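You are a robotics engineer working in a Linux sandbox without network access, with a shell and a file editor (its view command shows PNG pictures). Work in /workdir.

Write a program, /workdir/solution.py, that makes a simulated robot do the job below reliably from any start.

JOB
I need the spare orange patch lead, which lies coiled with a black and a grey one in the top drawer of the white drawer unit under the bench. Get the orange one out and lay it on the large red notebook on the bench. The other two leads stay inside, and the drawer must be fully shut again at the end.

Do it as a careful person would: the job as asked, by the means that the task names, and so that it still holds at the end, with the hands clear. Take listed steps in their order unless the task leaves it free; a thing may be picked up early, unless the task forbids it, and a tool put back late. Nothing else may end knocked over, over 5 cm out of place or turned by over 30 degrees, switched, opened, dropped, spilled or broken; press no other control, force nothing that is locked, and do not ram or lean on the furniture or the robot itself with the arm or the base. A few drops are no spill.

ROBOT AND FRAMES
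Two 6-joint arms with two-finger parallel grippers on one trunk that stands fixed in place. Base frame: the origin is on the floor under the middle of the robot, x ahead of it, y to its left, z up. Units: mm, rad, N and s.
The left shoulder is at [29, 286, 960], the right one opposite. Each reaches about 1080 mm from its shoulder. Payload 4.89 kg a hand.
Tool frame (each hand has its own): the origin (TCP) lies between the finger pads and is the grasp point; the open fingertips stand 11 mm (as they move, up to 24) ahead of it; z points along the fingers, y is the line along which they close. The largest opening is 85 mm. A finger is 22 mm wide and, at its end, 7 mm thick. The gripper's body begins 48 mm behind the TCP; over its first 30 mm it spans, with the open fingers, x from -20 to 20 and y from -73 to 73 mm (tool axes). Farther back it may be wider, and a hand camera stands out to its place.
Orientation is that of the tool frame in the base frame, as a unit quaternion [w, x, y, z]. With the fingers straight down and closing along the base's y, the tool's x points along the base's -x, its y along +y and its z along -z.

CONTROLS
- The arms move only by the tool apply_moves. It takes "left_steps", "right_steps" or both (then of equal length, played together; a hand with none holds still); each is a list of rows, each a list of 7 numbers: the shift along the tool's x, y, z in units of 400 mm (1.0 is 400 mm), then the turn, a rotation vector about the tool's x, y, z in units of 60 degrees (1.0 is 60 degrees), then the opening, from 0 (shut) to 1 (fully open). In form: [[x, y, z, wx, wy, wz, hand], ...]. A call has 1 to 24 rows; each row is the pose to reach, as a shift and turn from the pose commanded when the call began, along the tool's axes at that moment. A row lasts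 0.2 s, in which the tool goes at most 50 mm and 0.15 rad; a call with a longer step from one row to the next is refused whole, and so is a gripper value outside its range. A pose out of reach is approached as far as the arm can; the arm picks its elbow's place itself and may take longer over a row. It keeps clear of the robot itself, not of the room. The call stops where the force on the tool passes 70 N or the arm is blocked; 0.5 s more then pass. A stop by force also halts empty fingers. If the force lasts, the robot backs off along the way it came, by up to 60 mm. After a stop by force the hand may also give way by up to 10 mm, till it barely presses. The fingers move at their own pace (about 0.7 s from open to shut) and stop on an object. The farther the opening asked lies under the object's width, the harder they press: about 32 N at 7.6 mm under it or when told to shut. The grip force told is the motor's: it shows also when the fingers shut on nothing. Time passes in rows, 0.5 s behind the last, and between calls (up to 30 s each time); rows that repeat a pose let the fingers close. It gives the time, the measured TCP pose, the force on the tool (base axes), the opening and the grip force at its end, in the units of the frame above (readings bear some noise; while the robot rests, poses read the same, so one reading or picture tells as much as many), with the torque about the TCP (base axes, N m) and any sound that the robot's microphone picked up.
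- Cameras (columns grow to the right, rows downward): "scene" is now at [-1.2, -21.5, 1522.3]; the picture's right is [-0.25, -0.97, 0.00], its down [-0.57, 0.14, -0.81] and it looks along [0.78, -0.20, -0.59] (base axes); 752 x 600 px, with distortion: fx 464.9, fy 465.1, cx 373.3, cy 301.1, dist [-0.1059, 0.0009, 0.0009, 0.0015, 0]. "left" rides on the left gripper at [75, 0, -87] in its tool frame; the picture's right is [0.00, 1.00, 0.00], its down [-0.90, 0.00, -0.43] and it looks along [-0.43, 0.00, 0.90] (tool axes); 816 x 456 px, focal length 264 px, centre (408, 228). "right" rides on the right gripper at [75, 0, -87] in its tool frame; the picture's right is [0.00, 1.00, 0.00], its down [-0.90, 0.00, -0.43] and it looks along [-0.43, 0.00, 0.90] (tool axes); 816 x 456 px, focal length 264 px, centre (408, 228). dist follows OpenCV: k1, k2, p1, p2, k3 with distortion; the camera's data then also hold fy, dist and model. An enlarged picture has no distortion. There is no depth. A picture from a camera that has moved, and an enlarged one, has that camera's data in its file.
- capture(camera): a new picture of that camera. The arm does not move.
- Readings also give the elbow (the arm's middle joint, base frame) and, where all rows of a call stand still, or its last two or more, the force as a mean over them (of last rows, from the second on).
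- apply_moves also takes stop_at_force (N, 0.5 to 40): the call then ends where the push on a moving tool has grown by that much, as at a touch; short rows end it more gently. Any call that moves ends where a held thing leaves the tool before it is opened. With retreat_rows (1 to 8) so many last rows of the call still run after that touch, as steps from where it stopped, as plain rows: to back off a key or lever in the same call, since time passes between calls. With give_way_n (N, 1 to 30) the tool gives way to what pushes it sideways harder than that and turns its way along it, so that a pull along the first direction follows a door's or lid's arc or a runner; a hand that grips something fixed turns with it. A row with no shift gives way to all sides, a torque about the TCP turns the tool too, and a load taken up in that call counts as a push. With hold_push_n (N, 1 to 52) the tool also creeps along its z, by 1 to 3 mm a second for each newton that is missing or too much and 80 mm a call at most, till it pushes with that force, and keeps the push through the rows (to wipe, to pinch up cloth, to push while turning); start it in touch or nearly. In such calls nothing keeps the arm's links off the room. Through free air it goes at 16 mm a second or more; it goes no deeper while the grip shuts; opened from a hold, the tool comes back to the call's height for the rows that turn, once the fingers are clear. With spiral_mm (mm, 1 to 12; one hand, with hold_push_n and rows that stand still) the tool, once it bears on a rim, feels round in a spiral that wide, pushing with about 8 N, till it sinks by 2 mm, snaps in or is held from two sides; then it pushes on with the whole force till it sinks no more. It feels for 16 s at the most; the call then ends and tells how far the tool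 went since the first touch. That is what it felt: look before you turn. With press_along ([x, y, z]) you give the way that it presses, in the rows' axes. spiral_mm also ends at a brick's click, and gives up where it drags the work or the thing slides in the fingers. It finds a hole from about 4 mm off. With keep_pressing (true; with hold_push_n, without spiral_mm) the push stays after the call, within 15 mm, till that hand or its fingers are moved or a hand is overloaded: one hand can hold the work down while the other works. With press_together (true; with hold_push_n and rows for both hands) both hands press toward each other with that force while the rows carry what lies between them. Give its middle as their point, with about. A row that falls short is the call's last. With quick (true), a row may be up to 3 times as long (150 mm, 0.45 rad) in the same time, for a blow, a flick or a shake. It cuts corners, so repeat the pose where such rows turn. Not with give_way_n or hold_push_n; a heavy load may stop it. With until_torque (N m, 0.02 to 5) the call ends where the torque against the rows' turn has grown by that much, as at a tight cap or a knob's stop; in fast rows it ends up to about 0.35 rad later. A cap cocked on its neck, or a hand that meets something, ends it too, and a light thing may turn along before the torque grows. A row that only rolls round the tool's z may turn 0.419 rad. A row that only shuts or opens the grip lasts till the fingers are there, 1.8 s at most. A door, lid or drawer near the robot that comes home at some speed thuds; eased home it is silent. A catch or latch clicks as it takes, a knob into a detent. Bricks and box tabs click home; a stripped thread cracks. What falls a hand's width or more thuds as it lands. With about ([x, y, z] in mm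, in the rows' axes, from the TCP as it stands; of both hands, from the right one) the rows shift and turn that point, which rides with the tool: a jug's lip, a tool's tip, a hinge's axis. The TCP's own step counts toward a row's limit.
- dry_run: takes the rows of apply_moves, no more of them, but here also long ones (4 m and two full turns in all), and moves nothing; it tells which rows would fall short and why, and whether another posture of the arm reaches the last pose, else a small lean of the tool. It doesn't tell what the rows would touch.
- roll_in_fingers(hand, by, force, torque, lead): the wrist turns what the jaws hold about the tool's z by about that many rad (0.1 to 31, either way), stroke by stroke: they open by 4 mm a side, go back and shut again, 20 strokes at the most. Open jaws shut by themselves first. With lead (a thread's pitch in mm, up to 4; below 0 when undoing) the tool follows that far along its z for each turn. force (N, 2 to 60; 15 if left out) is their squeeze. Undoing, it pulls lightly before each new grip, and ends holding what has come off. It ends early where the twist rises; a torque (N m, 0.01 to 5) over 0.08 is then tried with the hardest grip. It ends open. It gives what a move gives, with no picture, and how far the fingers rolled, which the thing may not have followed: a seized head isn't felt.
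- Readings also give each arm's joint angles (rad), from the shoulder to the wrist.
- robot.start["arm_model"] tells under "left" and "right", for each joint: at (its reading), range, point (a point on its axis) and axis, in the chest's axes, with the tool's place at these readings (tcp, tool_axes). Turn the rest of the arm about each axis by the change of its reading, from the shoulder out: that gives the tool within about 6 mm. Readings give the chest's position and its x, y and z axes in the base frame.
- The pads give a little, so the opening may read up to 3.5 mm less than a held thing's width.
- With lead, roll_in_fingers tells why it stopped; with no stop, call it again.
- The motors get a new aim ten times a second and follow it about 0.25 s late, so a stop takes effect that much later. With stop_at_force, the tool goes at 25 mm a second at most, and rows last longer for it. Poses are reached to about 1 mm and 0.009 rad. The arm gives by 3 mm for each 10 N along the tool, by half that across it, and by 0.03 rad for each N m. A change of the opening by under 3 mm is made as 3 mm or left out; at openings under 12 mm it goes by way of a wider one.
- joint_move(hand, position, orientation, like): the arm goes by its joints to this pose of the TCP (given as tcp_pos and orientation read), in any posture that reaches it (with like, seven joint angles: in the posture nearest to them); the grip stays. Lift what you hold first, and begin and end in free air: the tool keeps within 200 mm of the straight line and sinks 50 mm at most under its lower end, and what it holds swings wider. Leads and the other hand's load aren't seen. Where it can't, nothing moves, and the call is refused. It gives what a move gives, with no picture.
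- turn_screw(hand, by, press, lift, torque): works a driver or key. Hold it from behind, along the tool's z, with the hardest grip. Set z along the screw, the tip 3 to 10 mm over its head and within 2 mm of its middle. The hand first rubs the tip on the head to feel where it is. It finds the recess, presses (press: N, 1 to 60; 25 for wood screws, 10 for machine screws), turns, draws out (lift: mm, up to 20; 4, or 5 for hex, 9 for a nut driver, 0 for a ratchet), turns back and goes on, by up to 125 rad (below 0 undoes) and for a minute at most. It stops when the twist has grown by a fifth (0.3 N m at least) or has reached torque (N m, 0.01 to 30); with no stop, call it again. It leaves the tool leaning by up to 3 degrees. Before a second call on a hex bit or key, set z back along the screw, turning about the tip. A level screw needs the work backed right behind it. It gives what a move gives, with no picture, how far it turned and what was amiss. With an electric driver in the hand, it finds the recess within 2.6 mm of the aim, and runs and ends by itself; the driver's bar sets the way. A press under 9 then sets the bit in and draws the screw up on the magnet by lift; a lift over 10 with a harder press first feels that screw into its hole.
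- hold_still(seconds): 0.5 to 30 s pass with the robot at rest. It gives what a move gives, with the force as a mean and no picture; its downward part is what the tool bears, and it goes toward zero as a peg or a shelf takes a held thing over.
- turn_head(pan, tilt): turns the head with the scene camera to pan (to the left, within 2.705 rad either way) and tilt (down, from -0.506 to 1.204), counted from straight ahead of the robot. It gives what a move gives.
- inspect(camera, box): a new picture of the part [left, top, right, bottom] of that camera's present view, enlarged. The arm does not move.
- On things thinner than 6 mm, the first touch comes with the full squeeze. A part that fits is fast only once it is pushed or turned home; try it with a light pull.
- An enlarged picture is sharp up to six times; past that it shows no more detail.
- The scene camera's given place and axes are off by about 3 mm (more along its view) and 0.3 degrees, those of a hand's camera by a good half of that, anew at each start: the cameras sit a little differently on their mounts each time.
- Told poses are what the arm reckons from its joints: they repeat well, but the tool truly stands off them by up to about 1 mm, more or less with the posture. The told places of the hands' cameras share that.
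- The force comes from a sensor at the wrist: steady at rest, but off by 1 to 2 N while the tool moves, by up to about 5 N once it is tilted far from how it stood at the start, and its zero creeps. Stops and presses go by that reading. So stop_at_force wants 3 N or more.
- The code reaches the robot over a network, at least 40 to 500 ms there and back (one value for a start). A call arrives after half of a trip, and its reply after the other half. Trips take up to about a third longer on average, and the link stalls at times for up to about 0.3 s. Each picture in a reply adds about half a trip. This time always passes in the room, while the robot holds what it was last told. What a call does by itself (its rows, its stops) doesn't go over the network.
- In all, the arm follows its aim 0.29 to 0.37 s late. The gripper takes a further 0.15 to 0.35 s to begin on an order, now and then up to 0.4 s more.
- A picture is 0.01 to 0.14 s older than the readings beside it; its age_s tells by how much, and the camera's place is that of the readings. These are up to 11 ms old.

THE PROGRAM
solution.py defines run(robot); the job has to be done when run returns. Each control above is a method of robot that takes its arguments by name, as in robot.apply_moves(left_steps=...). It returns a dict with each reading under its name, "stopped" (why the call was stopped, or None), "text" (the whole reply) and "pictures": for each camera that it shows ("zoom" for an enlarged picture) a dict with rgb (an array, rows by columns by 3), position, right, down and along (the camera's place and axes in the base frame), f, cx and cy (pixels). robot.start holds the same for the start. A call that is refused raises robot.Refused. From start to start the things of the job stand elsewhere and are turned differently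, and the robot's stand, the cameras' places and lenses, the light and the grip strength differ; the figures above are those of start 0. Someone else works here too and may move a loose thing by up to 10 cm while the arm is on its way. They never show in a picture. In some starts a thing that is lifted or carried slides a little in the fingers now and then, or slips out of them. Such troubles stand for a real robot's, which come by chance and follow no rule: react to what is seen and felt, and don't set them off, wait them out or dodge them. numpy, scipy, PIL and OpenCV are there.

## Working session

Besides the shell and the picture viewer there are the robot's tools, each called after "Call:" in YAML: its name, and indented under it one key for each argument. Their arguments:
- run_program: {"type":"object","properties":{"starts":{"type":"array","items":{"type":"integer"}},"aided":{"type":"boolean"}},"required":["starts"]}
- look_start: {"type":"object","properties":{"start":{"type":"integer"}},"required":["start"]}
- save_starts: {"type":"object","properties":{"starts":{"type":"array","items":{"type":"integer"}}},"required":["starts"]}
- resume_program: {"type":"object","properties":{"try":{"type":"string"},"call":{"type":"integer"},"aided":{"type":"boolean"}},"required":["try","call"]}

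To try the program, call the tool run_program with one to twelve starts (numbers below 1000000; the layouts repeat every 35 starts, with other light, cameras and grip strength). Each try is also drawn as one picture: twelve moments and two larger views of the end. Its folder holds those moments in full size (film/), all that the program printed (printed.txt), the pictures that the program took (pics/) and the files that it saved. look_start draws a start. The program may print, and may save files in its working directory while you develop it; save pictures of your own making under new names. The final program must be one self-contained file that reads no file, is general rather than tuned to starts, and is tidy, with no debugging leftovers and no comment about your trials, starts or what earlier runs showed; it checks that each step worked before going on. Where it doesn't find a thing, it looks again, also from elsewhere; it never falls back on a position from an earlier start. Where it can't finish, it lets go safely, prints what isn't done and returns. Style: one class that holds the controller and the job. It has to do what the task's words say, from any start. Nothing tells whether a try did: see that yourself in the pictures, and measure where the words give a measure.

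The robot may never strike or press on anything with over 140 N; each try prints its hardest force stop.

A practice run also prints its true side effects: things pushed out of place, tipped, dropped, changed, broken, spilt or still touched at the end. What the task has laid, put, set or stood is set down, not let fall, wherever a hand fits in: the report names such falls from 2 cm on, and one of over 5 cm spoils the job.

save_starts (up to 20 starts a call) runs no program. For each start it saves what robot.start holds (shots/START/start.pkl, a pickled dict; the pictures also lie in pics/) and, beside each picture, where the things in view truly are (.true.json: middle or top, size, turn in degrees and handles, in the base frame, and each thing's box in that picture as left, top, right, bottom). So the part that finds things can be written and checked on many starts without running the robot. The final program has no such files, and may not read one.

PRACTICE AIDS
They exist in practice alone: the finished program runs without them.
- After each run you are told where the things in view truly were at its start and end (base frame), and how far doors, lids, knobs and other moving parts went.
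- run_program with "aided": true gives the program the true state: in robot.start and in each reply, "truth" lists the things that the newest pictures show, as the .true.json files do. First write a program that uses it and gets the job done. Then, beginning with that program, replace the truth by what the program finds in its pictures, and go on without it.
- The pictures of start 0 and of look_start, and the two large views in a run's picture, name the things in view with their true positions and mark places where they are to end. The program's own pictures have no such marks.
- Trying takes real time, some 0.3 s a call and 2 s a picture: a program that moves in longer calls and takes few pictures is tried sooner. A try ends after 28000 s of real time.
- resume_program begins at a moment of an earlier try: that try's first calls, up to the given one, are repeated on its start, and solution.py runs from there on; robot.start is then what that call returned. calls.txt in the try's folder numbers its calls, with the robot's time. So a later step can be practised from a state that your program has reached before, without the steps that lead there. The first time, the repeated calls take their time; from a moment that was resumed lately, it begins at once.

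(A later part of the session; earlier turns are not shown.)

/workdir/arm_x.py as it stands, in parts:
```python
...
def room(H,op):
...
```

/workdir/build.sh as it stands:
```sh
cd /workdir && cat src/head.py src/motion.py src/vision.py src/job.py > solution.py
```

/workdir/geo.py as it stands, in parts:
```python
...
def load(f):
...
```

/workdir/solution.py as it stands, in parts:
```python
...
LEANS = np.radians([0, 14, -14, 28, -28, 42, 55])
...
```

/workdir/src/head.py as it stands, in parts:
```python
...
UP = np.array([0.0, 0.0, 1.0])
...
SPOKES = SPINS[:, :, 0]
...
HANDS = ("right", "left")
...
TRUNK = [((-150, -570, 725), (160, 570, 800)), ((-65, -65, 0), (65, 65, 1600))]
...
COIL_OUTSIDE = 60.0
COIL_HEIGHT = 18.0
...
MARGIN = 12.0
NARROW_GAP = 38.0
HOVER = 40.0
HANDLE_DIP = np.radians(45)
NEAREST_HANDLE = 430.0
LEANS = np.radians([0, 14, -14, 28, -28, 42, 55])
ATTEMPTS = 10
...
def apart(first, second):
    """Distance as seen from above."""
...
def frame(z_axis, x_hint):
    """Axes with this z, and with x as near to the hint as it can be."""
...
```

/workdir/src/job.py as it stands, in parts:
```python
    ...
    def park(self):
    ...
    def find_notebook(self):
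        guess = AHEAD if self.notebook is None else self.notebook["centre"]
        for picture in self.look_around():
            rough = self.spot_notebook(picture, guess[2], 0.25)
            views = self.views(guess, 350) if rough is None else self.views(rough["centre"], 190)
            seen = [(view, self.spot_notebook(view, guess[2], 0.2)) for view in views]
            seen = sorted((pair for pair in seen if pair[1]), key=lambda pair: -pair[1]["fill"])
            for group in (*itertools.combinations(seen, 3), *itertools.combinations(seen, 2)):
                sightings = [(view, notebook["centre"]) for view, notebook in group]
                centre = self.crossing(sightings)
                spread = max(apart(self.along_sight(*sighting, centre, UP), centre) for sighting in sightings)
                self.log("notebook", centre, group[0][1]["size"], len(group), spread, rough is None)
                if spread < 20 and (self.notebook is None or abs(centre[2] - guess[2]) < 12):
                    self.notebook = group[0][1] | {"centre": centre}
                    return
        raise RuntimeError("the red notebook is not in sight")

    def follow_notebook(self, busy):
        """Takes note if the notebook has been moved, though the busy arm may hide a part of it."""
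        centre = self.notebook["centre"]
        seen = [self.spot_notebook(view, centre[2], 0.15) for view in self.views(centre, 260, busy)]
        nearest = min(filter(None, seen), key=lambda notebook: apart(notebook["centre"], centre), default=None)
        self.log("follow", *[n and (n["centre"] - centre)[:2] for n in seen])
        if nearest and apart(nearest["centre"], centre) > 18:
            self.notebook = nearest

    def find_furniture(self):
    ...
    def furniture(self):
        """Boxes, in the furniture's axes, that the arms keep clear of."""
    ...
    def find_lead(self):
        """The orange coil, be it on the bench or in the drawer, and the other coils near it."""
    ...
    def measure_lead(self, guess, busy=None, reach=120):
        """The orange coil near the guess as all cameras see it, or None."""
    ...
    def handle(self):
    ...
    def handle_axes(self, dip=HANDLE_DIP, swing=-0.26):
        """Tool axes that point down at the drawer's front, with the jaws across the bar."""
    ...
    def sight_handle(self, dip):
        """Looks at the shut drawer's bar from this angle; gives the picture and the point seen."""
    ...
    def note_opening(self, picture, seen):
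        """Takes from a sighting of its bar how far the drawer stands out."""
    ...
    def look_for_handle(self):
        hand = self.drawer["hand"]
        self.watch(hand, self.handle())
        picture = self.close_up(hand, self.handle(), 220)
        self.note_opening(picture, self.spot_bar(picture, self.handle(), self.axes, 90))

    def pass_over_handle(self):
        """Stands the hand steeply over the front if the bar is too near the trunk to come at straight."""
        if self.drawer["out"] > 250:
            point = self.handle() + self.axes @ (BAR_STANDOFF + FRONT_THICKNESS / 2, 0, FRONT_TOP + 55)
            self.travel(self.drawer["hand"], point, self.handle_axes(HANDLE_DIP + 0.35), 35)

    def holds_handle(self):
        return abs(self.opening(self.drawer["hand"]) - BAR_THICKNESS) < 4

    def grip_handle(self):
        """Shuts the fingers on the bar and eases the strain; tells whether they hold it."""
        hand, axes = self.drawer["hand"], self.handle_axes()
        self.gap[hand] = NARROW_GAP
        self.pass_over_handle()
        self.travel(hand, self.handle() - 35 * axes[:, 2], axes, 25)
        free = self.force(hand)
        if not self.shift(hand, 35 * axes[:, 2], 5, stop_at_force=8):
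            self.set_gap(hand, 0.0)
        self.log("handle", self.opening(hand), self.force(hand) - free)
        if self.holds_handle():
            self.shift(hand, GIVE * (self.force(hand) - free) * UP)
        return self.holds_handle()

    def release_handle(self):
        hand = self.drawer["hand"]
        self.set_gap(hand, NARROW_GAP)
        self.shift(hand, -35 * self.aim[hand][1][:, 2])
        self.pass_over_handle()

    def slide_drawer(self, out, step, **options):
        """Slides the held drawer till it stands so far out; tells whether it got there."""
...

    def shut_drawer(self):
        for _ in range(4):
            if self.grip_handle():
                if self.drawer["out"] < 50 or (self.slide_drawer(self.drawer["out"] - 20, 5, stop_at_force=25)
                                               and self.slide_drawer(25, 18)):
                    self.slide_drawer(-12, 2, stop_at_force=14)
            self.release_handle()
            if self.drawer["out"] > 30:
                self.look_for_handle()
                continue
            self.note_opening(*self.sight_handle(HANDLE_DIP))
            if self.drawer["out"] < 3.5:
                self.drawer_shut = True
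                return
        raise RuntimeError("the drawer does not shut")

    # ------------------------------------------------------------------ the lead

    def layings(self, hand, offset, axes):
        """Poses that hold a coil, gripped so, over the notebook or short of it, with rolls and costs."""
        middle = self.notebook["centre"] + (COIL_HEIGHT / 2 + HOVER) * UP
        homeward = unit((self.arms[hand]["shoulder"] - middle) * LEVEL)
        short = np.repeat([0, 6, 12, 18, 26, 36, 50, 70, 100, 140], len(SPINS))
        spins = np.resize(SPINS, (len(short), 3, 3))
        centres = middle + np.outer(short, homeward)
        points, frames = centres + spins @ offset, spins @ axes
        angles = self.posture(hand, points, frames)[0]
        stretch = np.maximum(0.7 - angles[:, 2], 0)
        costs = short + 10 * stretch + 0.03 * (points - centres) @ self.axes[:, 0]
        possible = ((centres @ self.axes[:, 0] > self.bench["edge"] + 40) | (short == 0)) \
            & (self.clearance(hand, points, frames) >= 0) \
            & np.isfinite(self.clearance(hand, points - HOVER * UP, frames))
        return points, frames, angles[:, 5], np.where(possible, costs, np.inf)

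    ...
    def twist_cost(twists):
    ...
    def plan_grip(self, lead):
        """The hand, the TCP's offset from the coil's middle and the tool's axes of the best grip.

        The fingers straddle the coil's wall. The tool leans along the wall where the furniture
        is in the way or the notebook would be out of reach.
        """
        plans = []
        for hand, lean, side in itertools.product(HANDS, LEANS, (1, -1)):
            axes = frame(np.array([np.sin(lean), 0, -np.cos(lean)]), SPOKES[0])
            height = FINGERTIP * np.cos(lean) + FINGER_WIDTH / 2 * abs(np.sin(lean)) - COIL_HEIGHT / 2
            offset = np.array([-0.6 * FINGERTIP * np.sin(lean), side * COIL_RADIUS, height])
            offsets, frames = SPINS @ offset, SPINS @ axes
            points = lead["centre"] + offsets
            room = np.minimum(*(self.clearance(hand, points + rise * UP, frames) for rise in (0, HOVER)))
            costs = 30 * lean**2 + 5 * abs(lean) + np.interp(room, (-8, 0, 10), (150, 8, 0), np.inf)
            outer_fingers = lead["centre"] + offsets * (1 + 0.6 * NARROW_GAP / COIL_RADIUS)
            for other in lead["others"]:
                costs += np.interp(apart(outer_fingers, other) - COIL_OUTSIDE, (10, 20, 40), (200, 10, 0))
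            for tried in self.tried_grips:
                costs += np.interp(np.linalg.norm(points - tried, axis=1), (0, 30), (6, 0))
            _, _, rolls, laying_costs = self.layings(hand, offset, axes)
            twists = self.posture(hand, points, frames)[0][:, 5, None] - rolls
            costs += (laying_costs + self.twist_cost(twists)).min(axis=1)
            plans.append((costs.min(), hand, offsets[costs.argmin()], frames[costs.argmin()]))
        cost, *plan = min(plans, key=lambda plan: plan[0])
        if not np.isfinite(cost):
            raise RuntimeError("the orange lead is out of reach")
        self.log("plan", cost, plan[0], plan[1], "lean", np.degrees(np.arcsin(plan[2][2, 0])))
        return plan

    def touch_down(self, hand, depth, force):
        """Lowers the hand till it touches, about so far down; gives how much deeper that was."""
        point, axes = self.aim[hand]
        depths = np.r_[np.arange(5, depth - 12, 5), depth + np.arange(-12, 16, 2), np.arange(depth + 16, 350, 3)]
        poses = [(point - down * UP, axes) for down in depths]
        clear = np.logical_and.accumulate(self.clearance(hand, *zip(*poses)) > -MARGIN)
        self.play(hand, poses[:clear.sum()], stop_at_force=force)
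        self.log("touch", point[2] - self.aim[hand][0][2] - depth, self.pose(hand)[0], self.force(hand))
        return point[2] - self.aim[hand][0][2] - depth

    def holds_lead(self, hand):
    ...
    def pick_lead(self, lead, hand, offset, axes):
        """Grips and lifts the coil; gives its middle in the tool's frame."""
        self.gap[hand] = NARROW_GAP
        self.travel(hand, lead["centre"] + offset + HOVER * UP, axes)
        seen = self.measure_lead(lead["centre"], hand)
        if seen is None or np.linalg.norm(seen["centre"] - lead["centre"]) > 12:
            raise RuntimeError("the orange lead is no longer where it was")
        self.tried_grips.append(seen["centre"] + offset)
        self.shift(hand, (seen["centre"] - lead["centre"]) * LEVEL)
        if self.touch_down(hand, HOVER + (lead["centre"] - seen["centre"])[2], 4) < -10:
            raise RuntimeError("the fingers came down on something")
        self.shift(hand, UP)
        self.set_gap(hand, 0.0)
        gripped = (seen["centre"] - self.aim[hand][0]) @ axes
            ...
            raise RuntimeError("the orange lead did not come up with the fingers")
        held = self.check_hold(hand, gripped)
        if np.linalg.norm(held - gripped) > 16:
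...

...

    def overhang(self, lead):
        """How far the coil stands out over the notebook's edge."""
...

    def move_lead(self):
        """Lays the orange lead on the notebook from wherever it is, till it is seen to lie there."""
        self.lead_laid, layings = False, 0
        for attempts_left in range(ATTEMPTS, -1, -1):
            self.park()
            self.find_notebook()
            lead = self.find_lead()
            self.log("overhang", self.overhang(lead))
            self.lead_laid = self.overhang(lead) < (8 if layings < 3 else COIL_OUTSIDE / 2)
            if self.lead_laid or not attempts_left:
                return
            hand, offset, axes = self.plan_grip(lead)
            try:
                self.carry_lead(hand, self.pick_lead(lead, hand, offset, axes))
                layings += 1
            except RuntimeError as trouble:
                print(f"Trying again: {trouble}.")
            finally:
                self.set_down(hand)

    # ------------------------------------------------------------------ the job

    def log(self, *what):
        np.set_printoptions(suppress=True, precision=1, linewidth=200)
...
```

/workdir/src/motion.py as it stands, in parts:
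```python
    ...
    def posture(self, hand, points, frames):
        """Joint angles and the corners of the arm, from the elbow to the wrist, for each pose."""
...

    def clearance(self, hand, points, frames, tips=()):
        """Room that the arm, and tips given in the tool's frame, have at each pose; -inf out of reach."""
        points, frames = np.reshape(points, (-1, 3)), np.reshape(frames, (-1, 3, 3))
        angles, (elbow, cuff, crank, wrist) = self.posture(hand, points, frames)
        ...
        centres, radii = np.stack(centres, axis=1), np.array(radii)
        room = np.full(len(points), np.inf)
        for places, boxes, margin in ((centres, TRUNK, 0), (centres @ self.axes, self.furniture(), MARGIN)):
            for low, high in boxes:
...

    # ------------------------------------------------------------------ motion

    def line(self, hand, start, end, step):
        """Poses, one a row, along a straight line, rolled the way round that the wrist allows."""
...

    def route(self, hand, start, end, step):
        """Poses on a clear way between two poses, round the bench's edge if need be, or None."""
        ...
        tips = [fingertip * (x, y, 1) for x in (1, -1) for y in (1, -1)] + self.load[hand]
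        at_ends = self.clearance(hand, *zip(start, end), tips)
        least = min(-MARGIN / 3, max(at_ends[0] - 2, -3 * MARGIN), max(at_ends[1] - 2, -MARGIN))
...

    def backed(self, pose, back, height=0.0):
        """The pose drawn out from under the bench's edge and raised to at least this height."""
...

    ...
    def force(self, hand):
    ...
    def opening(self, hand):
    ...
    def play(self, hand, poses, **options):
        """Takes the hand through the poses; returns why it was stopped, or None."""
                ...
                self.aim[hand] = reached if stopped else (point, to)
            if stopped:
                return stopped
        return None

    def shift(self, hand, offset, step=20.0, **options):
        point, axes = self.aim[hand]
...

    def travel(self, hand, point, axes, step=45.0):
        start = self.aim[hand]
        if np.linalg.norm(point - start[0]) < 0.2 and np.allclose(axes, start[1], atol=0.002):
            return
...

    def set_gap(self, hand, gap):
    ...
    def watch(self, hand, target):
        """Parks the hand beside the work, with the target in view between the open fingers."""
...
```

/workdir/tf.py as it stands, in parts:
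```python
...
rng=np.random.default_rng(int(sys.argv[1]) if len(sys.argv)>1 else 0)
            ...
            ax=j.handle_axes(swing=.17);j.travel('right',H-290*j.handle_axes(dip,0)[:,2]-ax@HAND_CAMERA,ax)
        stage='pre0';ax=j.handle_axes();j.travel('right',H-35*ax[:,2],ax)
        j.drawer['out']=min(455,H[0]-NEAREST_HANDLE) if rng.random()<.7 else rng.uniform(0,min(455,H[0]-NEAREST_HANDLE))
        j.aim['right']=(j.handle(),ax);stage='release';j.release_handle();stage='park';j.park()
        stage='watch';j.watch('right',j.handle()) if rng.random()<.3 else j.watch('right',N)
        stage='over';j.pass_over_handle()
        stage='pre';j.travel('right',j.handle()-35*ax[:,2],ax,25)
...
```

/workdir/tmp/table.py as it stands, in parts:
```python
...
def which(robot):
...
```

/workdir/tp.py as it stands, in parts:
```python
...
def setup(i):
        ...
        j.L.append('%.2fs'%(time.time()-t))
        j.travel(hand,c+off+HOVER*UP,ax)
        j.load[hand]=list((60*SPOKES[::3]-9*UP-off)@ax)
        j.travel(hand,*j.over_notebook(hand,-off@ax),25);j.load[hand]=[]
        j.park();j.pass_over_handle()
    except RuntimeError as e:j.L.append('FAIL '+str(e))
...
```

View /workdir/tmp/m.png

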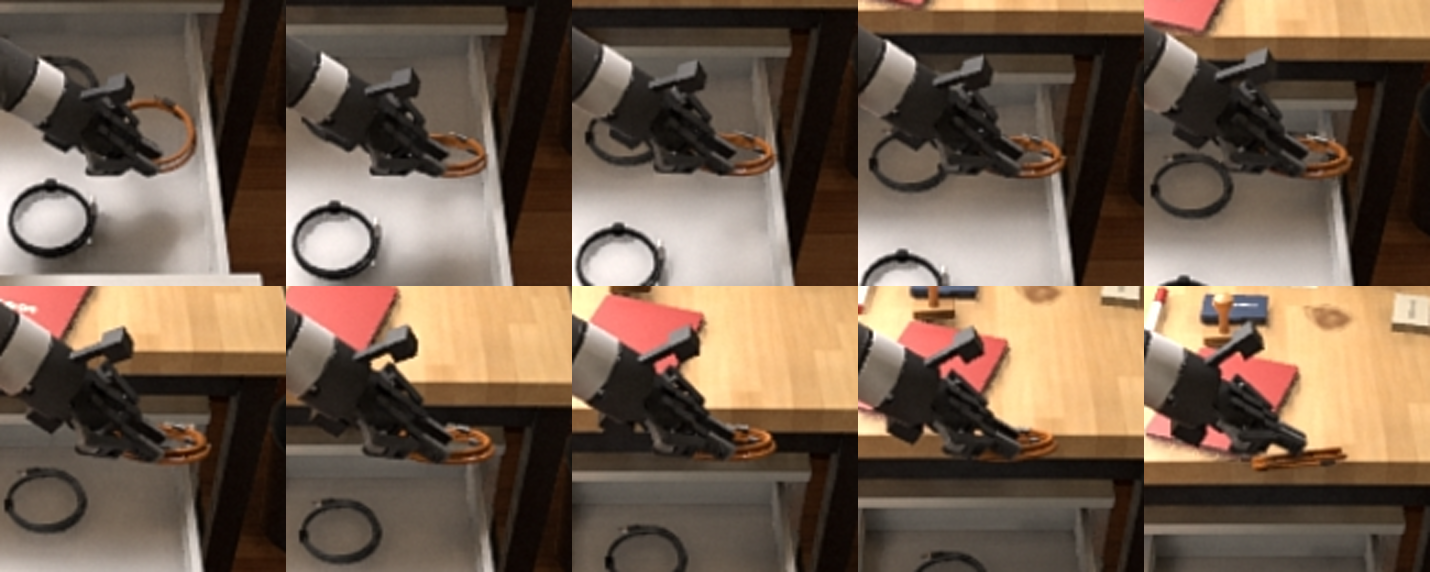

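```bash
cd /workdir && cp -r src tmp/src_v15 && python - <<'EOF'
def cut(s,a,b,new):
    i=s.index(a);k=s.index(b,i);return s[:i]+new+s[k:]
p='src/motion.py';s=open(p).read()
s=s.replace('''    def clearance(self, hand, points, frames, tips=()):
        """Room that the arm, and tips given in the tool's frame, have at each pose; -inf out of reach."""
''','''    def rooms(self, hand, points, frames, tips=()):
        """For each pose, the room between each part of the arm and each obstacle.

        Tips are further parts, as points in the tool's frame. The first value is minus infinity
        where the pose is out of reach.
        """
''')
s=cut(s,"        room = np.full(len(points), np.inf)\n","    # ------------------------------------------------------------------ motion",'''        least, most = self.arms[hand]["range"].T
        reached = np.all((angles > least + 0.03) & (angles < most - 0.03), axis=1) & (angles[:, 2] > 0.25)
        rooms = [np.where(reached, np.inf, -np.inf)]
        for places, boxes, margin in ((centres, TRUNK, 0), (centres @ self.axes, self.furniture(), MARGIN)):
            for low, high in boxes:
                beyond = np.maximum(low - places, places - high)
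                distance = np.linalg.norm(np.maximum(beyond, 0), axis=2) + np.minimum(beyond.max(axis=2), 0)
                rooms.append(distance - radii - margin)
        return np.column_stack(rooms)

    def clearance(self, hand, points, frames):
        return self.rooms(hand, points, frames).min(axis=1)

''')
s=cut(s,"        at_ends = self.clearance(","    def backed(",'''        at_start, at_end = self.rooms(hand, *zip(start, end), tips) - 2
        wanted = np.minimum(at_start, np.clip(at_end, -MARGIN, 8))
        best, best_room = None, -MARGIN / 2
        for way in ways:
            poses = self.chain(hand, [start, *way, end], step)
            rooms = self.rooms(hand, *zip(*poses), tips)
            if np.all(rooms >= wanted):
                return poses
            if rooms[rooms < wanted].min() > best_room:
                best, best_room = poses, rooms[rooms < wanted].min()
        return best

''')
s=s.replace('''    def route(self, hand''','''    def chain(self, hand, stops, step):
        return [pose for leg in zip(stops, stops[1:]) for pose in self.line(hand, *leg, step)]

    def route(self, hand''')
s=s.replace('''    def travel(self, hand, point, axes, step=45.0):
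''','''    def travel(self, hand, point, axes, step=45.0):
        """Goes to a pose by a clear way; if it is stopped, it goes back the way it came."""
''')
s=s.replace('''        if stopped:
            raise RuntimeError(stopped)
''','''        if stopped:
            passed = np.argmin([np.linalg.norm(on_way - self.aim[hand][0]) for on_way, _ in poses])
            self.play(hand, self.chain(hand, [self.aim[hand], *poses[:passed][::-1], start], 20))
            raise RuntimeError(stopped)
''')
open(p,'w').write(s)

p='src/head.py';s=open(p).read()
s=s.replace("HOVER = 40.0\n","HOVER = 40.0\nCARRY = 2 * COIL_OUTSIDE  # so high that a coil which swings down in the fingers stays clear\n")
open(p,'w').write(s)

p='src/job.py';s=open(p).read()
s=cut(s,"    def pass_over_handle(","    def holds_handle(",'''    def way_to_handle(self):
        """Poses that lead up to the bar. Near the trunk the hand comes down steeply, then tips back."""
        axes, steep = self.handle_axes(), self.handle_axes(HANDLE_DIP + 0.45)
        before = self.handle() - 35 * axes[:, 2]
        way = [(before + self.axes @ (6, 0, rise), steep) for rise in (90, 0) if self.drawer["out"] > 250]
        return way + [(before, axes)]

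''')
s=cut(s,"        self.pass_over_handle()\n        self.travel(hand, self.handle() - 35","        self.log(\"handle\"",'''        for pose, step in zip(self.way_to_handle(), (30, 15, 15)):
            self.travel(hand, *pose, step)
        free = self.force(hand)
        self.shift(hand, self.handle() - self.aim[hand][0], 5, stop_at_force=8)
        if np.linalg.norm(self.handle() - self.aim[hand][0]) < 10:
            self.set_gap(hand, 0.0)
''')
s=s.replace('''        hand, axes = self.drawer["hand"], self.handle_axes()
        self.gap[hand] = NARROW_GAP''','''        hand = self.drawer["hand"]
        self.gap[hand] = NARROW_GAP''')
s=s.replace('''        self.shift(hand, -35 * self.aim[hand][1][:, 2])
        self.pass_over_handle()
''','''        for pose in reversed(self.way_to_handle()):
            self.travel(hand, *pose, 20)
''')
s=cut(s,"    def shut_drawer(","    # ------------------------------------------------------------------ the lead",'''    def shut_drawer(self):
        for _ in range(4):
            if self.drawer["out"] > 30:
                self.look_for_handle()
            if self.grip_handle():
                if self.drawer["out"] < 50 or (self.slide_drawer(self.drawer["out"] - 20, 5, stop_at_force=25)
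                                               and self.slide_drawer(25, 18)):
                    self.slide_drawer(-20, 2, stop_at_force=14)
            self.release_handle()
            if self.drawer["out"] <= 30:
                self.note_opening(*self.sight_handle(HANDLE_DIP))
            if self.drawer["out"] < 3.5:
                self.drawer_shut = True
                return
        raise RuntimeError("the drawer does not shut")

''')
s=s.replace("(COIL_HEIGHT / 2 + HOVER) * UP","(COIL_HEIGHT / 2 + CARRY) * UP").replace("points - HOVER * UP, frames","points - CARRY * UP, frames")
s=s.replace('''            costs = 30 * lean**2''','''            room[np.isinf(self.clearance(hand, points + (CARRY + 20) * UP, frames))] = -np.inf
            costs = 30 * lean**2''')
s=s.replace("np.arange(depth + 16, 350, 3)","np.arange(depth + 16, 450, 3)")
s=cut(s,"        held = self.check_hold(hand, gripped)","    def overhang(",'''        return self.check_hold(hand, gripped)

    def check_hold(self, hand, gripped):
        """Sees that the coil sits in the fingers as it was gripped; gives its middle in the tool's frame."""
        point, axes = self.aim[hand]
        lead = self.measure_lead(point + axes @ gripped, hand)
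        self.log("hold", lead and (lead["centre"] - point) @ axes - gripped, self.opening(hand))
        if lead is None or np.linalg.norm(lead["centre"] - point - axes @ gripped) > 16:
            raise RuntimeError("the orange lead has slid in the fingers")
        rim = lead["centre"] + COIL_OUTSIDE * SPOKES[::3] - COIL_HEIGHT / 2 * UP
        self.load[hand] = list((rim - point) @ axes)
        return (lead["centre"] - point) @ axes

    def over_notebook(self, hand, held):
        """The pose that holds the coil over its place."""
        point, axes = self.aim[hand]
        points, frames, rolls, costs = self.layings(hand, -axes @ held, axes)
        costs += self.twist_cost(self.posture(hand, point[None], axes[None])[0][0, 5] - rolls)
        if not np.isfinite(costs.min()):
            raise RuntimeError("the notebook is out of reach")
        self.log("lay", costs.min(), points[costs.argmin()])
        return points[costs.argmin()], frames[costs.argmin()]

    def carry_lead(self, hand, held):
        """Brings the coil over the notebook, following that if it has been moved, and lowers it."""
        self.travel(hand, *self.backed(self.aim[hand], 150, self.over_notebook(hand, held)[0][2]), 25)
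        for _ in range(3):
            if self.holds_lead(hand):
                self.travel(hand, *self.over_notebook(hand, held), 25)
            if not (self.holds_lead(hand) and self.follow_notebook(hand)):
                break
        if self.holds_lead(hand):
            self.touch_down(hand, CARRY, 7)
        if not self.holds_lead(hand):
            raise RuntimeError("the orange lead slipped out of the fingers")

    def let_go(self, hand):
        """Opens the fingers and rises clear."""
        self.load[hand] = []
        self.set_gap(hand, NARROW_GAP)
        point, axes = self.aim[hand]
        if self.clearance(hand, point + HOVER * UP, axes)[0] > -MARGIN:
            self.shift(hand, HOVER * UP, 12)

''')
s=cut(s,"    def move_lead(","    # ------------------------------------------------------------------ the job",'''    def move_lead(self):
        """Lays the orange lead on the notebook from wherever it is, till it is seen to lie there."""
        set_down, self.lead_laid, layings = self.lead_laid, False, 0
        for attempts_left in range(ATTEMPTS, -1, -1):
            self.park()
            self.find_notebook()
            lead = self.find_lead()
            self.log("overhang", self.overhang(lead))
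            self.lead_laid = set_down and self.overhang(lead) < (8 if layings < 3 else COIL_OUTSIDE / 2)
            if self.lead_laid or not attempts_left:
                return
            hand, offset, axes = self.plan_grip(lead)
            try:
                self.carry_lead(hand, self.pick_lead(lead, hand, offset, axes))
                set_down, layings = True, layings + 1
            except (RuntimeError, self.robot.Refused) as trouble:
                print(f"Trying again: {trouble}.")
                set_down = False
                if self.holds_lead(hand):
                    self.touch_down(hand, HOVER, 7)
            self.let_go(hand)

''')
s=cut(s,'''        """Takes note if the notebook has been moved''','        centre = self','''        """Tells whether the notebook has been moved, and notes where to; the busy arm may hide a part."""
''')
s=s.replace('''        if nearest and apart(nearest["centre"], centre) > 18:
            self.notebook = nearest
''','''        moved = nearest is not None and apart(nearest["centre"], centre) > 18
        if moved:
            self.notebook = nearest
        return moved
''')
open(p,'w').write(s)

s=open('tp.py').read()
s=s.replace("        j.travel(hand,*j.over_notebook","        j.gap[hand]=0;j.travel(hand,*j.backed(j.aim[hand],150,j.over_notebook(hand,-off@ax)[0][2]),25);j.L.pop()\n        j.travel(hand,*j.over_notebook")
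s=s.replace("j.load[hand]=[]\n","j.load[hand]=[];j.gap[hand]=38;j.shift(hand,-80*UP)\n").replace("        j.travel(hand,c+off","        j.gap[hand]=38;j.travel(hand,c+off")
s=s.replace("j.park();j.pass_over_handle()","j.park()").replace("ax=j.handle_axes();j.travel","ax=j.handle_axes();j.gap['right']=38;j.travel")
open('tp.py','w').write(s)
s=open('tf.py').read()
s=s.replace("stage='over';j.pass_over_handle()","stage='over';j.gap['right']=38;[j.travel('right',*p) for p in j.way_to_handle()]").replace("stage='pre0';","stage='pre0';j.gap['right']=38;")
s=s.replace("j.watch('right',j.handle()) if rng.random()<.3 else j.watch('right',N)","j.watch('right',j.handle())")
open('tf.py','w').write(s)
EOF
sh build.sh; python tf.py 1| tail;  python tp.py | awk 'NR%2==0' | cut -c1-150; cat tm.py
```

```text
Counter()
0 345 [865. -70.] [ 959. -189.] plan 0.4 right [-52.5   0.   14.5] lean 0.0 | 0.89s | lay 0.4 [ 907.3 -198.1  913.5]
1 345 [865. -70.] [942. 149.] plan -0.2 left [-45.5  26.3  14.5] lean 0.0 | 0.64s | lay -0.2 [890.3 158.1 913.5]
2 345 [865. -70.] [947.  74.] plan 2.7 left [-52.3  -5.8  16.5] lean -14.0 | 0.67s | lay -0.3 [899.8  50.7 915.5]
3 345 [815. -70.] [899. -12.] plan 1.4 right [-50.5  14.8  16.5] lean 14.0 | 0.61s | lay -1.6 [846.7  -6.2 915.5]
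4 345 [865. -20.] [964. -28.] plan 8.3 right [-38.8  36.   16.9] lean 28.0 | 0.61s | lay -1.3 [915.2  -7.5 915.9]
5 345 [ 865. -120.] [ 951. -122.] plan 1.6 right [-52.5   0.   14.5] lean 0.0 | 0.71s | lay 1.6 [ 899.3 -131.1  913.5]
6 345 [865. -20.] [944.  95.] plan 1.9 left [-40.2  33.7  14.5] lean 0.0 | 0.67s | lay 1.9 [894.7 113.  913.5]
7 345 [ 865. -120.] [931. -85.] plan 0.9 right [-52.5   0.   14.5] lean 0.0 | 0.63s | lay 0.9 [879.3 -94.1 913.5]
8 345 [915. -70.] [1011.  -26.] plan 12.2 right [-38.8  36.   16.9] lean 28.0 | 0.64s | lay 2.6 [966.5   2.7 915.9]
9 345 [815. -70.] [ 901. -135.] plan -0.4 right [-52.5   0.   14.5] lean 0.0 | 0.62s | lay -1.6 [ 848.5 -135.   913.5]
10 345 [865. -70.] [951. -76.] plan 2.9 right [-47.2  23.3  16.5] lean 14.0 | 0.73s | lay -0.1 [903.8 -52.7 915.5]
11 345 [915. -20.] [1018.   29.] plan 18.0 left [-48.8 -20.5  16.9] lean 28.0 | 0.82s | lay 8.4 [968.    2.6 915.9]
12 345 [865. -20.] [923. 104.] plan -0.4 left [-40.2  33.7  14.5] lean 0.0 | 0.63s | lay -0.4 [873.7 122.  913.5]
13 345 [865. -70.] [ 962. -187.] plan 0.7 right [-52.5   0.   14.5] lean 0.0 | 0.61s | lay 0.7 [ 910.3 -196.1  913.5]
14 345 [865. -70.] [938. -95.] plan 1.3 right [-52.5   0.   14.5] lean 0.0 | 0.60s | lay 1.3 [ 886.3 -104.1  913.5]
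15 345 [ 865. -120.] [ 971. -103.] plan 3.8 right [-42.4  31.1  16.5] lean 14.0 | 0.60s | lay 0.8 [923.8 -79.7 915.5]
16 345 [865. -20.] [963. 130.] plan 2.4 left [-52.3  -5.8  16.5] lean -14.0 | 0.60s | lay -0.6 [915.8 106.7 915.5]
17 345 [ 915. -120.] [1033.   29.] plan 19.8 left [-52.6  -9.1  15.8] lean 42.0 | 0.87s | lay -0.0 [986.7   2.5 914.8]
18 345 [865. -70.] [934.  29.] plan 3.1 left [-52.5   3.4  16.5] lean 14.0 | 0.61s | lay 0.1 [883.5  14.2 915.5]
19 345 [815. -70.] [917. 151.] plan -0.3 left [-52.5   0.   14.5] lean 0.0 | 0.74s | lay -1.5 [865.3 141.9 913.5]
from tp import *
for i in (3,0,17):
    j,H,N=setup(i);j.drawer['out']=min(455,H[0]-430);print('H',H,'out',j.drawer['out'])
    for depth in (116,150,200,300,345,370,395,420,445):
        row=[]
        for y in (-100,-50,0):
            c=j.handle()+[depth,y,-17];j.L=[]
            try:
                hand,off,ax=j.plan_grip(dict(centre=c,others=[]))
                j.park();j.travel(hand,c+off+HOVER*UP,ax)
                j.load[hand]=list((60*SPOKES[::3]-9*UP-off)@ax)
                j.travel(hand,*j.over_notebook(hand,-off@ax),25)
                row.append('%s %5s lean %3.0f'%(hand[0],j.L[0].split()[1],np.degrees(np.arcsin(ax[2,0]))))
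            except RuntimeError as e:row.append(str(e)[-16:])
            j.load={h:[] for h in HANDS}
        print('  ',depth,' | '.join(row))
```

```bash
cd /workdir && python - <<'EOF'
p='src/job.py';s=open(p).read()
s=s.replace("costs = 30 * lean**2 + 5 * abs(lean) + np.interp(room, (-8, 0, 10), (150, 8, 0), np.inf)","costs = 30 * lean**2 + max(5 * lean, -25 * lean) + np.interp(room, (-8, 0, 10), (150, 8, 0), np.inf)")
open(p,'w').write(s)
EOF
sh build.sh
cat > tg.py <<'EOF'
# fuzz the lead's routes
from tp import *
import collections,copy
rng=np.random.default_rng(int(sys.argv[1]) if len(sys.argv)>1 else 0)
fails=collections.Counter();base={}
def disc(r):
    a=rng.uniform(0,7);return rng.uniform(.4,1)*r*np.array([np.cos(a),np.sin(a),0])
def pick(j,c,others):
    global stage
    stage='watch'
    for h in HANDS:j.watch(h,c)
    stage='plan';hand,off,ax=j.plan_grip(dict(centre=c,others=others))
    stage='hover';j.gap[hand]=38;j.travel(hand,c+off+HOVER*UP,ax)
    j.load[hand]=list((60*SPOKES[::3]-9*UP-off)@ax);j.gap[hand]=0;held=-off@ax
    stage='gate';j.travel(hand,*j.backed(j.aim[hand],150,j.over_notebook(hand,held)[0][2]),25)
    stage='carry';j.travel(hand,*j.over_notebook(hand,held),25)
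    return hand,held
for k in range(100):
    i=rng.integers(20)
    if i not in base: base[i]=setup(i)
    j0,H,N=base[i]
    j=copy.copy(j0);j.robot=copy.copy(j0.robot);j.aim=dict(j0.aim);j.gap=dict(j0.gap);j.L=[];j.load={h:[] for h in HANDS}
    H=H+rng.uniform(-5,5,3)
    j.bench=dict(top=763+rng.uniform(-4,4),edge=H[0]-24+rng.uniform(-12,6));j.drawer=dict(bar=H,width=420+rng.uniform(-8,8),out=min(455,H[0]-430),hand='right')
    mode=rng.integers(4)
    c=np.array([rng.uniform(255,345),-98,-17.])
    if mode==0:c+=disc(100);c[1]=max(c[1],-98)
    c+=j.handle()
    N2=N+disc(100);N2[0]=max(N2[0],H[0]+40)
    j.notebook=dict(centre=N2 if mode==1 else N)
    try:
        hand,held=pick(j,c,[j.handle()+[200,60,-17],j.handle()+[430,50,-17]])
        if mode>=2:j.notebook=dict(centre=N2)
        if mode==2:stage='follow';j.travel(hand,*j.over_notebook(hand,held),25)
        def lay():
            global stage
            j.load[hand]=[];j.gap[hand]=38;j.shift(hand,-80*UP);p,a=j.aim[hand];stage='park';j.park()
            return p+a@held-40*UP
        c2=lay()
        if apart(c2,j.notebook['centre'])>25:
            hand,held=pick(j,c2,[]);c3=lay()
            if mode!=3 or apart(c3,N2)>20:print('short',i,mode,N2,round(apart(c2,j.notebook['centre'])),round(apart(c3,j.notebook['centre'])))
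    except RuntimeError as e:
        fails[stage]+=1;print(stage,i,mode,H,c-j.handle(),j.notebook['centre'],e,j.L[-2:])
print(fails)
EOF
nproc; for k in 1 2 3; do OMP_NUM_THREADS=1 python tg.py $k > tmp/tg$k.txt & done; wait; cat tmp/tg?.txt | cut -c1-220
```

```text
2
short 1 2 [1009.6  139.   770. ] 50 0
short 12 2 [973.9  94.  770. ] 26 0
short 10 2 [1003.6  -63.8  770. ] 36 0
short 12 2 [974.9  73.4 770. ] 36 0
short 11 2 [1046.3  -11.7  770. ] 50 0
short 11 2 [1053.2   48.9  770. ] 36 0
short 18 2 [955.  -61.7 770. ] 36 0
Counter()
short 5 2 [997.  -99.9 770. ] 50 0
short 1 2 [1007.5  188.1  770. ] 36 0
short 8 2 [1065.4  -28.4  770. ] 50 6
short 13 2 [1059.3 -190.4  770. ] 100 0
short 16 2 [1014.1   97.5  770. ] 26 0
short 7 2 [ 992.2 -131.8  770. ] 36 0
short 5 2 [1016.9 -129.3  770. ] 70 0
short 5 2 [ 997.6 -117.9  770. ] 36 0
short 17 2 [1071.4    2.6  770. ] 26 6
short 8 2 [1026.7   23.9  770. ] 36 0
short 11 2 [1014.6  -20.6  770. ] 26 6
short 7 2 [968.1 -53.3 770. ] 36 0
short 11 2 [1104.2   27.6  770. ] 100 26
short 8 1 [1103.9  -24.2  770. ] 36 26
short 11 2 [1074.6   45.9  770. ] 50 0
short 5 2 [1016.2  -83.   770. ] 70 0
short 3 2 [960.8 -60.1 770. ] 26 0
Counter()
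short 8 1 [1109.4  -25.   770. ] 36 36
short 12 2 [993.7  67.7 770. ] 50 0
short 6 2 [1024.1   83.   770. ] 100 0
short 7 2 [984.5 -91.4 770. ] 36 0
short 7 2 [972.8 -75.1 770. ] 36 0
short 12 2 [1013.9   89.9  770. ] 70 0
short 11 3 [1108.4   35.8  770. ] 96 26
short 2 2 [971.1  -7.9 770. ] 26 0
Counter()
```

```bash
cd /workdir && cat > tmp/exp1.py <<'EOF'


class Exp(LeadJob):
    def __init__(self, robot):
        super().__init__(robot); self.k = which(robot); self.done = set()
    def once(self, k, name=""):
        if self.k == k and (k, name) not in self.done:
            self.done.add((k, name)); return True
        return False
    def pick_lead(self, *a):
        held = super().pick_lead(*a)
        if self.once(3): self.notebook["centre"] = self.notebook["centre"] + (0, -70, 0)
        if self.once(8): self.notebook["centre"] = self.notebook["centre"] + (-60, -60, 0)
        return held
    def follow_notebook(self, hand):
        if self.once(3, "f") or self.once(8, "f"): return False
        return super().follow_notebook(hand)
    def measure_handle(self):
        super().measure_handle()
        if self.once(6): self.drawer["bar"] = self.drawer["bar"] + (-20, 0, 25)
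        if self.once(9): self.drawer["bar"] = self.drawer["bar"] + (9, 0, -8)
    def shut_drawer(self):
        if self.once(7): self.drawer["out"] -= 40
        super().shut_drawer()
    def plan_grip(self, lead):
        global LEANS
        old = LEANS
        if self.once(11): LEANS = np.radians([55])
        try: return super().plan_grip(lead)
        finally: LEANS = old


def run(robot):
    Exp(robot).run()
EOF
sh build.sh; cat tmp/table.py tmp/exp1.py >> solution.py
```

```text
(no output)
```

Call:
run_program:
  starts: [3,5,6,7,8,9,11,17]
  aided: true

```text
start 3: the program ran to its end; ended at 200 s after 128 calls; force stops 0; side effects: none; picture: runs/018_start3/film.png
truly, at the start (base frame, mm): notebook middle [899.0, -12.0, 766.0], turned 147.0 degrees; top pedestal drawer middle [1056.0, -70.0, 503.0], slid to 0.0 (shut 0.0, open 455.0)
truly, at the end (base frame, mm): coiled patch lead middle [897.0, -11.0, 782.0], turned -37.0 degrees; notebook middle [899.0, -12.0, 766.0], turned 147.0 degrees; top pedestal drawer middle [1056.0, -70.0, 503.0], slid to 0.0 (shut 0.0, open 455.0)
truly, parts that move: top pedestal drawer slides from 0 (shut) to 455 (open) mm: 0 at the start, 0 to 384.5 on the way, 0 at the end; middle pedestal drawer slides from 0 (shut) to 455 (open) mm: 0 at the start, 0 to 0 on the way, 0 at the end; ink pad lid turns from 0 (shut) to 115 (open) degrees: -0 at the start, -0 to -0 on the way, -0 at the end; chorus pedal footswitch slides from 0 (shut) to 4 (open) mm: -0 at the start, -0 to -0 on the way, -0 at the end; depth knob turns from 0 (shut) to 300 (open) degrees: 127 at the start, 127 to 127 on the way, 127 at the end; rate knob turns from 0 (shut) to 300 (open) degrees: 90 at the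 start, 90 to 90 on the way, 90 at the end; pick tin lid turns from 0 (shut) to 115 (open) degrees: -0 at the start, -0 to -0 on the way, -0 at the end
Done: the orange lead lies on the red notebook and the drawer is shut.

start 5: the program ran to its end; ended at 136 s after 97 calls; force stops 0; side effects: none; picture: runs/018_start5/film.png
truly, at the start (base frame, mm): notebook middle [951.0, -122.0, 766.0], turned 56.0 degrees; top pedestal drawer middle [1106.0, -120.0, 503.0], slid to 0.0 (shut 0.0, open 455.0)
truly, at the end (base frame, mm): coiled patch lead middle [958.0, -121.0, 782.0], turned -7.0 degrees; notebook middle [951.0, -122.0, 766.0], turned 56.0 degrees; top pedestal drawer middle [1106.0, -120.0, 503.0], slid to -0.0 (shut 0.0, open 455.0)
truly, parts that move: top pedestal drawer slides from 0 (shut) to 455 (open) mm: 0 at the start, 0 to 431.8 on the way, -0 at the end; middle pedestal drawer slides from 0 (shut) to 455 (open) mm: 0 at the start, 0 to 0 on the way, 0 at the end; ink pad lid turns from 0 (shut) to 115 (open) degrees: -0 at the start, -0 to -0 on the way, -0 at the end; chorus pedal footswitch slides from 0 (shut) to 4 (open) mm: -0 at the start, -0 to -0 on the way, -0 at the end; depth knob turns from 0 (shut) to 300 (open) degrees: 127 at the start, 127 to 127 on the way, 127 at the end; rate knob turns from 0 (shut) to 300 (open) degrees: 90 at the start, 90 to 90 on the way, 90 at the end; pick tin lid turns from 0 (shut) to 115 (open) degrees: -0 at the start, -0 to -0 on the way, -0 at the end
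Done: the orange lead lies on the red notebook and the drawer is shut.

start 6: the program ran to its end; ended at 147 s after 106 calls; force stops 0; side effects: none; picture: runs/018_start6/film.png
truly, at the start (base frame, mm): notebook middle [944.0, 95.0, 766.0], turned 157.0 degrees; top pedestal drawer middle [1106.0, -20.0, 503.0], slid to 0.0 (shut 0.0, open 455.0)
truly, at the end (base frame, mm): coiled patch lead middle [941.0, 96.0, 782.0], turned 143.0 degrees; notebook middle [944.0, 95.0, 766.0], turned 157.0 degrees; top pedestal drawer middle [1106.0, -20.0, 503.0], slid to -0.0 (shut 0.0, open 455.0)
truly, parts that move: top pedestal drawer slides from 0 (shut) to 455 (open) mm: 0 at the start, 0 to 415.2 on the way, -0 at the end; middle pedestal drawer slides from 0 (shut) to 455 (open) mm: 0 at the start, 0 to 0 on the way, 0 at the end; ink pad lid turns from 0 (shut) to 115 (open) degrees: -0 at the start, -0 to -0 on the way, -0 at the end; pick tin lid turns from 0 (shut) to 115 (open) degrees: -0 at the start, -0 to -0 on the way, -0 at the end; chorus pedal footswitch slides from 0 (shut) to 4 (open) mm: -0 at the start, -0 to -0 on the way, -0 at the end; depth knob turns from 0 (shut) to 300 (open) degrees: 127 at the start, 127 to 127 on the way, 127 at the end; rate knob turns from 0 (shut) to 300 (open) degrees: 90 at the start, 90 to 90 on the way, 90 at the end
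Done: the orange lead lies on the red notebook and the drawer is shut.

start 7: the program ran to its end; ended at 155 s after 97 calls; force stops 0; side effects: none; picture: runs/018_start7/film.png
truly, at the start (base frame, mm): notebook middle [931.0, -85.0, 766.0], turned -159.0 degrees; top pedestal drawer middle [1106.0, -120.0, 503.0], slid to 0.0 (shut 0.0, open 455.0)
truly, at the end (base frame, mm): coiled patch lead middle [929.0, -90.0, 782.0], turned -41.0 degrees; notebook middle [931.0, -85.0, 766.0], turned -159.0 degrees; top pedestal drawer middle [1106.0, -120.0, 503.0], slid to -0.0 (shut 0.0, open 455.0)
truly, parts that move: top pedestal drawer slides from 0 (shut) to 455 (open) mm: 0 at the start, 0 to 431.7 on the way, -0 at the end; middle pedestal drawer slides from 0 (shut) to 455 (open) mm: 0 at the start, 0 to 0 on the way, 0 at the end; ink pad lid turns from 0 (shut) to 115 (open) degrees: -0 at the start, -0 to -0 on the way, -0 at the end; chorus pedal footswitch slides from 0 (shut) to 4 (open) mm: -0 at the start, -0 to -0 on the way, -0 at the end; depth knob turns from 0 (shut) to 300 (open) degrees: 127 at the start, 127 to 127 on the way, 127 at the end
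Done: the orange lead lies on the red notebook and the drawer is shut.

start 8: the program ran to its end; ended at 267 s after 185 calls; force stops 0; side effects: none; picture: runs/018_start8/film.png
truly, at the start (base frame, mm): notebook middle [1011.0, -26.0, 766.0], turned 130.0 degrees; top pedestal drawer middle [1156.0, -70.0, 503.0], slid to 0.0 (shut 0.0, open 455.0)
truly, at the end (base frame, mm): coiled patch lead middle [1011.0, -24.0, 782.0], turned -25.0 degrees; notebook middle [1011.0, -26.0, 766.0], turned 130.0 degrees; top pedestal drawer middle [1156.0, -70.0, 503.0], slid to -0.0 (shut 0.0, open 455.0)
truly, parts that move: top pedestal drawer slides from 0 (shut) to 455 (open) mm: 0 at the start, 0 to 455 on the way, -0 at the end; middle pedestal drawer slides from 0 (shut) to 455 (open) mm: 0 at the start, 0 to 0 on the way, 0 at the end; ink pad lid turns from 0 (shut) to 115 (open) degrees: -0 at the start, -0 to -0 on the way, -0 at the end; chorus pedal footswitch slides from 0 (shut) to 4 (open) mm: -0 at the start, -0 to -0 on the way, -0 at the end; depth knob turns from 0 (shut) to 300 (open) degrees: 127 at the start, 127 to 127 on the way, 127 at the end; pick tin lid turns from 0 (shut) to 115 (open) degrees: -0 at the start, -0 to -0 on the way, -0 at the end; rate knob turns from 0 (shut) to 300 (open) degrees: 90 at the start, 90 to 90 on the way, 90 at the end
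Trying again: the orange lead did not come up with the fingers.
Trying again: the orange lead slipped out of the fingers.
Done: the orange lead lies on the red notebook and the drawer is shut.

start 9: the program ran to its end; ended at 236 s after 125 calls; force stops 0; side effects: none; picture: runs/018_start9/film.png
truly, at the start (base frame, mm): notebook middle [901.0, -135.0, 766.0], turned 60.0 degrees; top pedestal drawer middle [1056.0, -70.0, 503.0], slid to 0.0 (shut 0.0, open 455.0)
truly, at the end (base frame, mm): coiled patch lead middle [901.0, -129.0, 782.0], turned 90.0 degrees; notebook middle [901.0, -135.0, 766.0], turned 60.0 degrees; top pedestal drawer middle [1056.0, -70.0, 503.0], slid to -0.0 (shut 0.0, open 455.0)
truly, parts that move: top pedestal drawer slides from 0 (shut) to 455 (open) mm: 0 at the start, 0 to 399.7 on the way, -0 at the end; middle pedestal drawer slides from 0 (shut) to 455 (open) mm: 0 at the start, 0 to 0 on the way, 0 at the end; ink pad lid turns from 0 (shut) to 115 (open) degrees: -0 at the start, -0 to -0 on the way, -0 at the end; bottom pedestal drawer slides from 0 (shut) to 455 (open) mm: 0 at the start, 0 to 0 on the way, 0 at the end
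Trying again: stopped in row 10 (right hand): the held thing left the tool; the commanded pose is now the measured one.
Done: the orange lead lies on the red notebook and the drawer is shut.

start 11: the program ran to its end; ended at 159 s after 97 calls; force stops 0; side effects: none; picture: runs/018_start11/film.png
truly, at the start (base frame, mm): notebook middle [1018.0, 29.0, 766.0], turned 71.0 degrees; top pedestal drawer middle [1156.0, -20.0, 503.0], slid to 0.0 (shut 0.0, open 455.0)
truly, at the end (base frame, mm): coiled patch lead middle [1017.0, 29.0, 782.0], turned -9.0 degrees; notebook middle [1018.0, 29.0, 766.0], turned 71.0 degrees; top pedestal drawer middle [1156.0, -20.0, 503.0], slid to 0.0 (shut 0.0, open 455.0)
truly, parts that move: top pedestal drawer slides from 0 (shut) to 455 (open) mm: 0 at the start, 0 to 455 on the way, 0 at the end; middle pedestal drawer slides from 0 (shut) to 455 (open) mm: 0 at the start, 0 to 0 on the way, 0 at the end; ink pad lid turns from 0 (shut) to 115 (open) degrees: -0 at the start, -0 to -0 on the way, -0 at the end; depth knob turns from 0 (shut) to 300 (open) degrees: 127 at the start, 127 to 127 on the way, 127 at the end; rate knob turns from 0 (shut) to 300 (open) degrees: 90 at the start, 90 to 90 on the way, 90 at the end; pick tin lid turns from 0 (shut) to 115 (open) degrees: -0 at the start, -0 to -0 on the way, -0 at the end; chorus pedal footswitch slides from 0 (shut) to 4 (open) mm: -0 at the start, -0 to -0 on the way, -0 at the end
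Done: the orange lead lies on the red notebook and the drawer is shut.

start 17: the program ran to its end; ended at 192 s after 122 calls; force stops 0; side effects: none; picture: runs/018_start17/film.png
truly, at the start (base frame, mm): notebook middle [1033.0, 29.0, 766.0], turned 11.0 degrees; top pedestal drawer middle [1156.0, -120.0, 503.0], slid to 0.0 (shut 0.0, open 455.0)
truly, at the end (base frame, mm): coiled patch lead middle [1034.0, 29.0, 782.0], turned -7.0 degrees; notebook middle [1033.0, 29.0, 766.0], turned 11.0 degrees; top pedestal drawer middle [1156.0, -120.0, 503.0], slid to -0.0 (shut 0.0, open 455.0)
truly, parts that move: top pedestal drawer slides from 0 (shut) to 455 (open) mm: 0 at the start, 0 to 455 on the way, -0 at the end; middle pedestal drawer slides from 0 (shut) to 455 (open) mm: 0 at the start, 0 to 0 on the way, 0 at the end; ink pad lid turns from 0 (shut) to 115 (open) degrees: -0 at the start, -0 to -0 on the way, -0 at the end; pick tin lid turns from 0 (shut) to 115 (open) degrees: -0 at the start, -0 to -0 on the way, -0 at the end; chorus pedal footswitch slides from 0 (shut) to 4 (open) mm: -0 at the start, -0 to -0 on the way, -0 at the end; depth knob turns from 0 (shut) to 300 (open) degrees: 127 at the start, 127 to 127 on the way, 127 at the end; rate knob turns from 0 (shut) to 300 (open) degrees: 90 at the start, 90 to 90 on the way, 90 at the end
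Trying again: the orange lead did not come up with the fingers.
Done: the orange lead lies on the red notebook and the drawer is shut.
```

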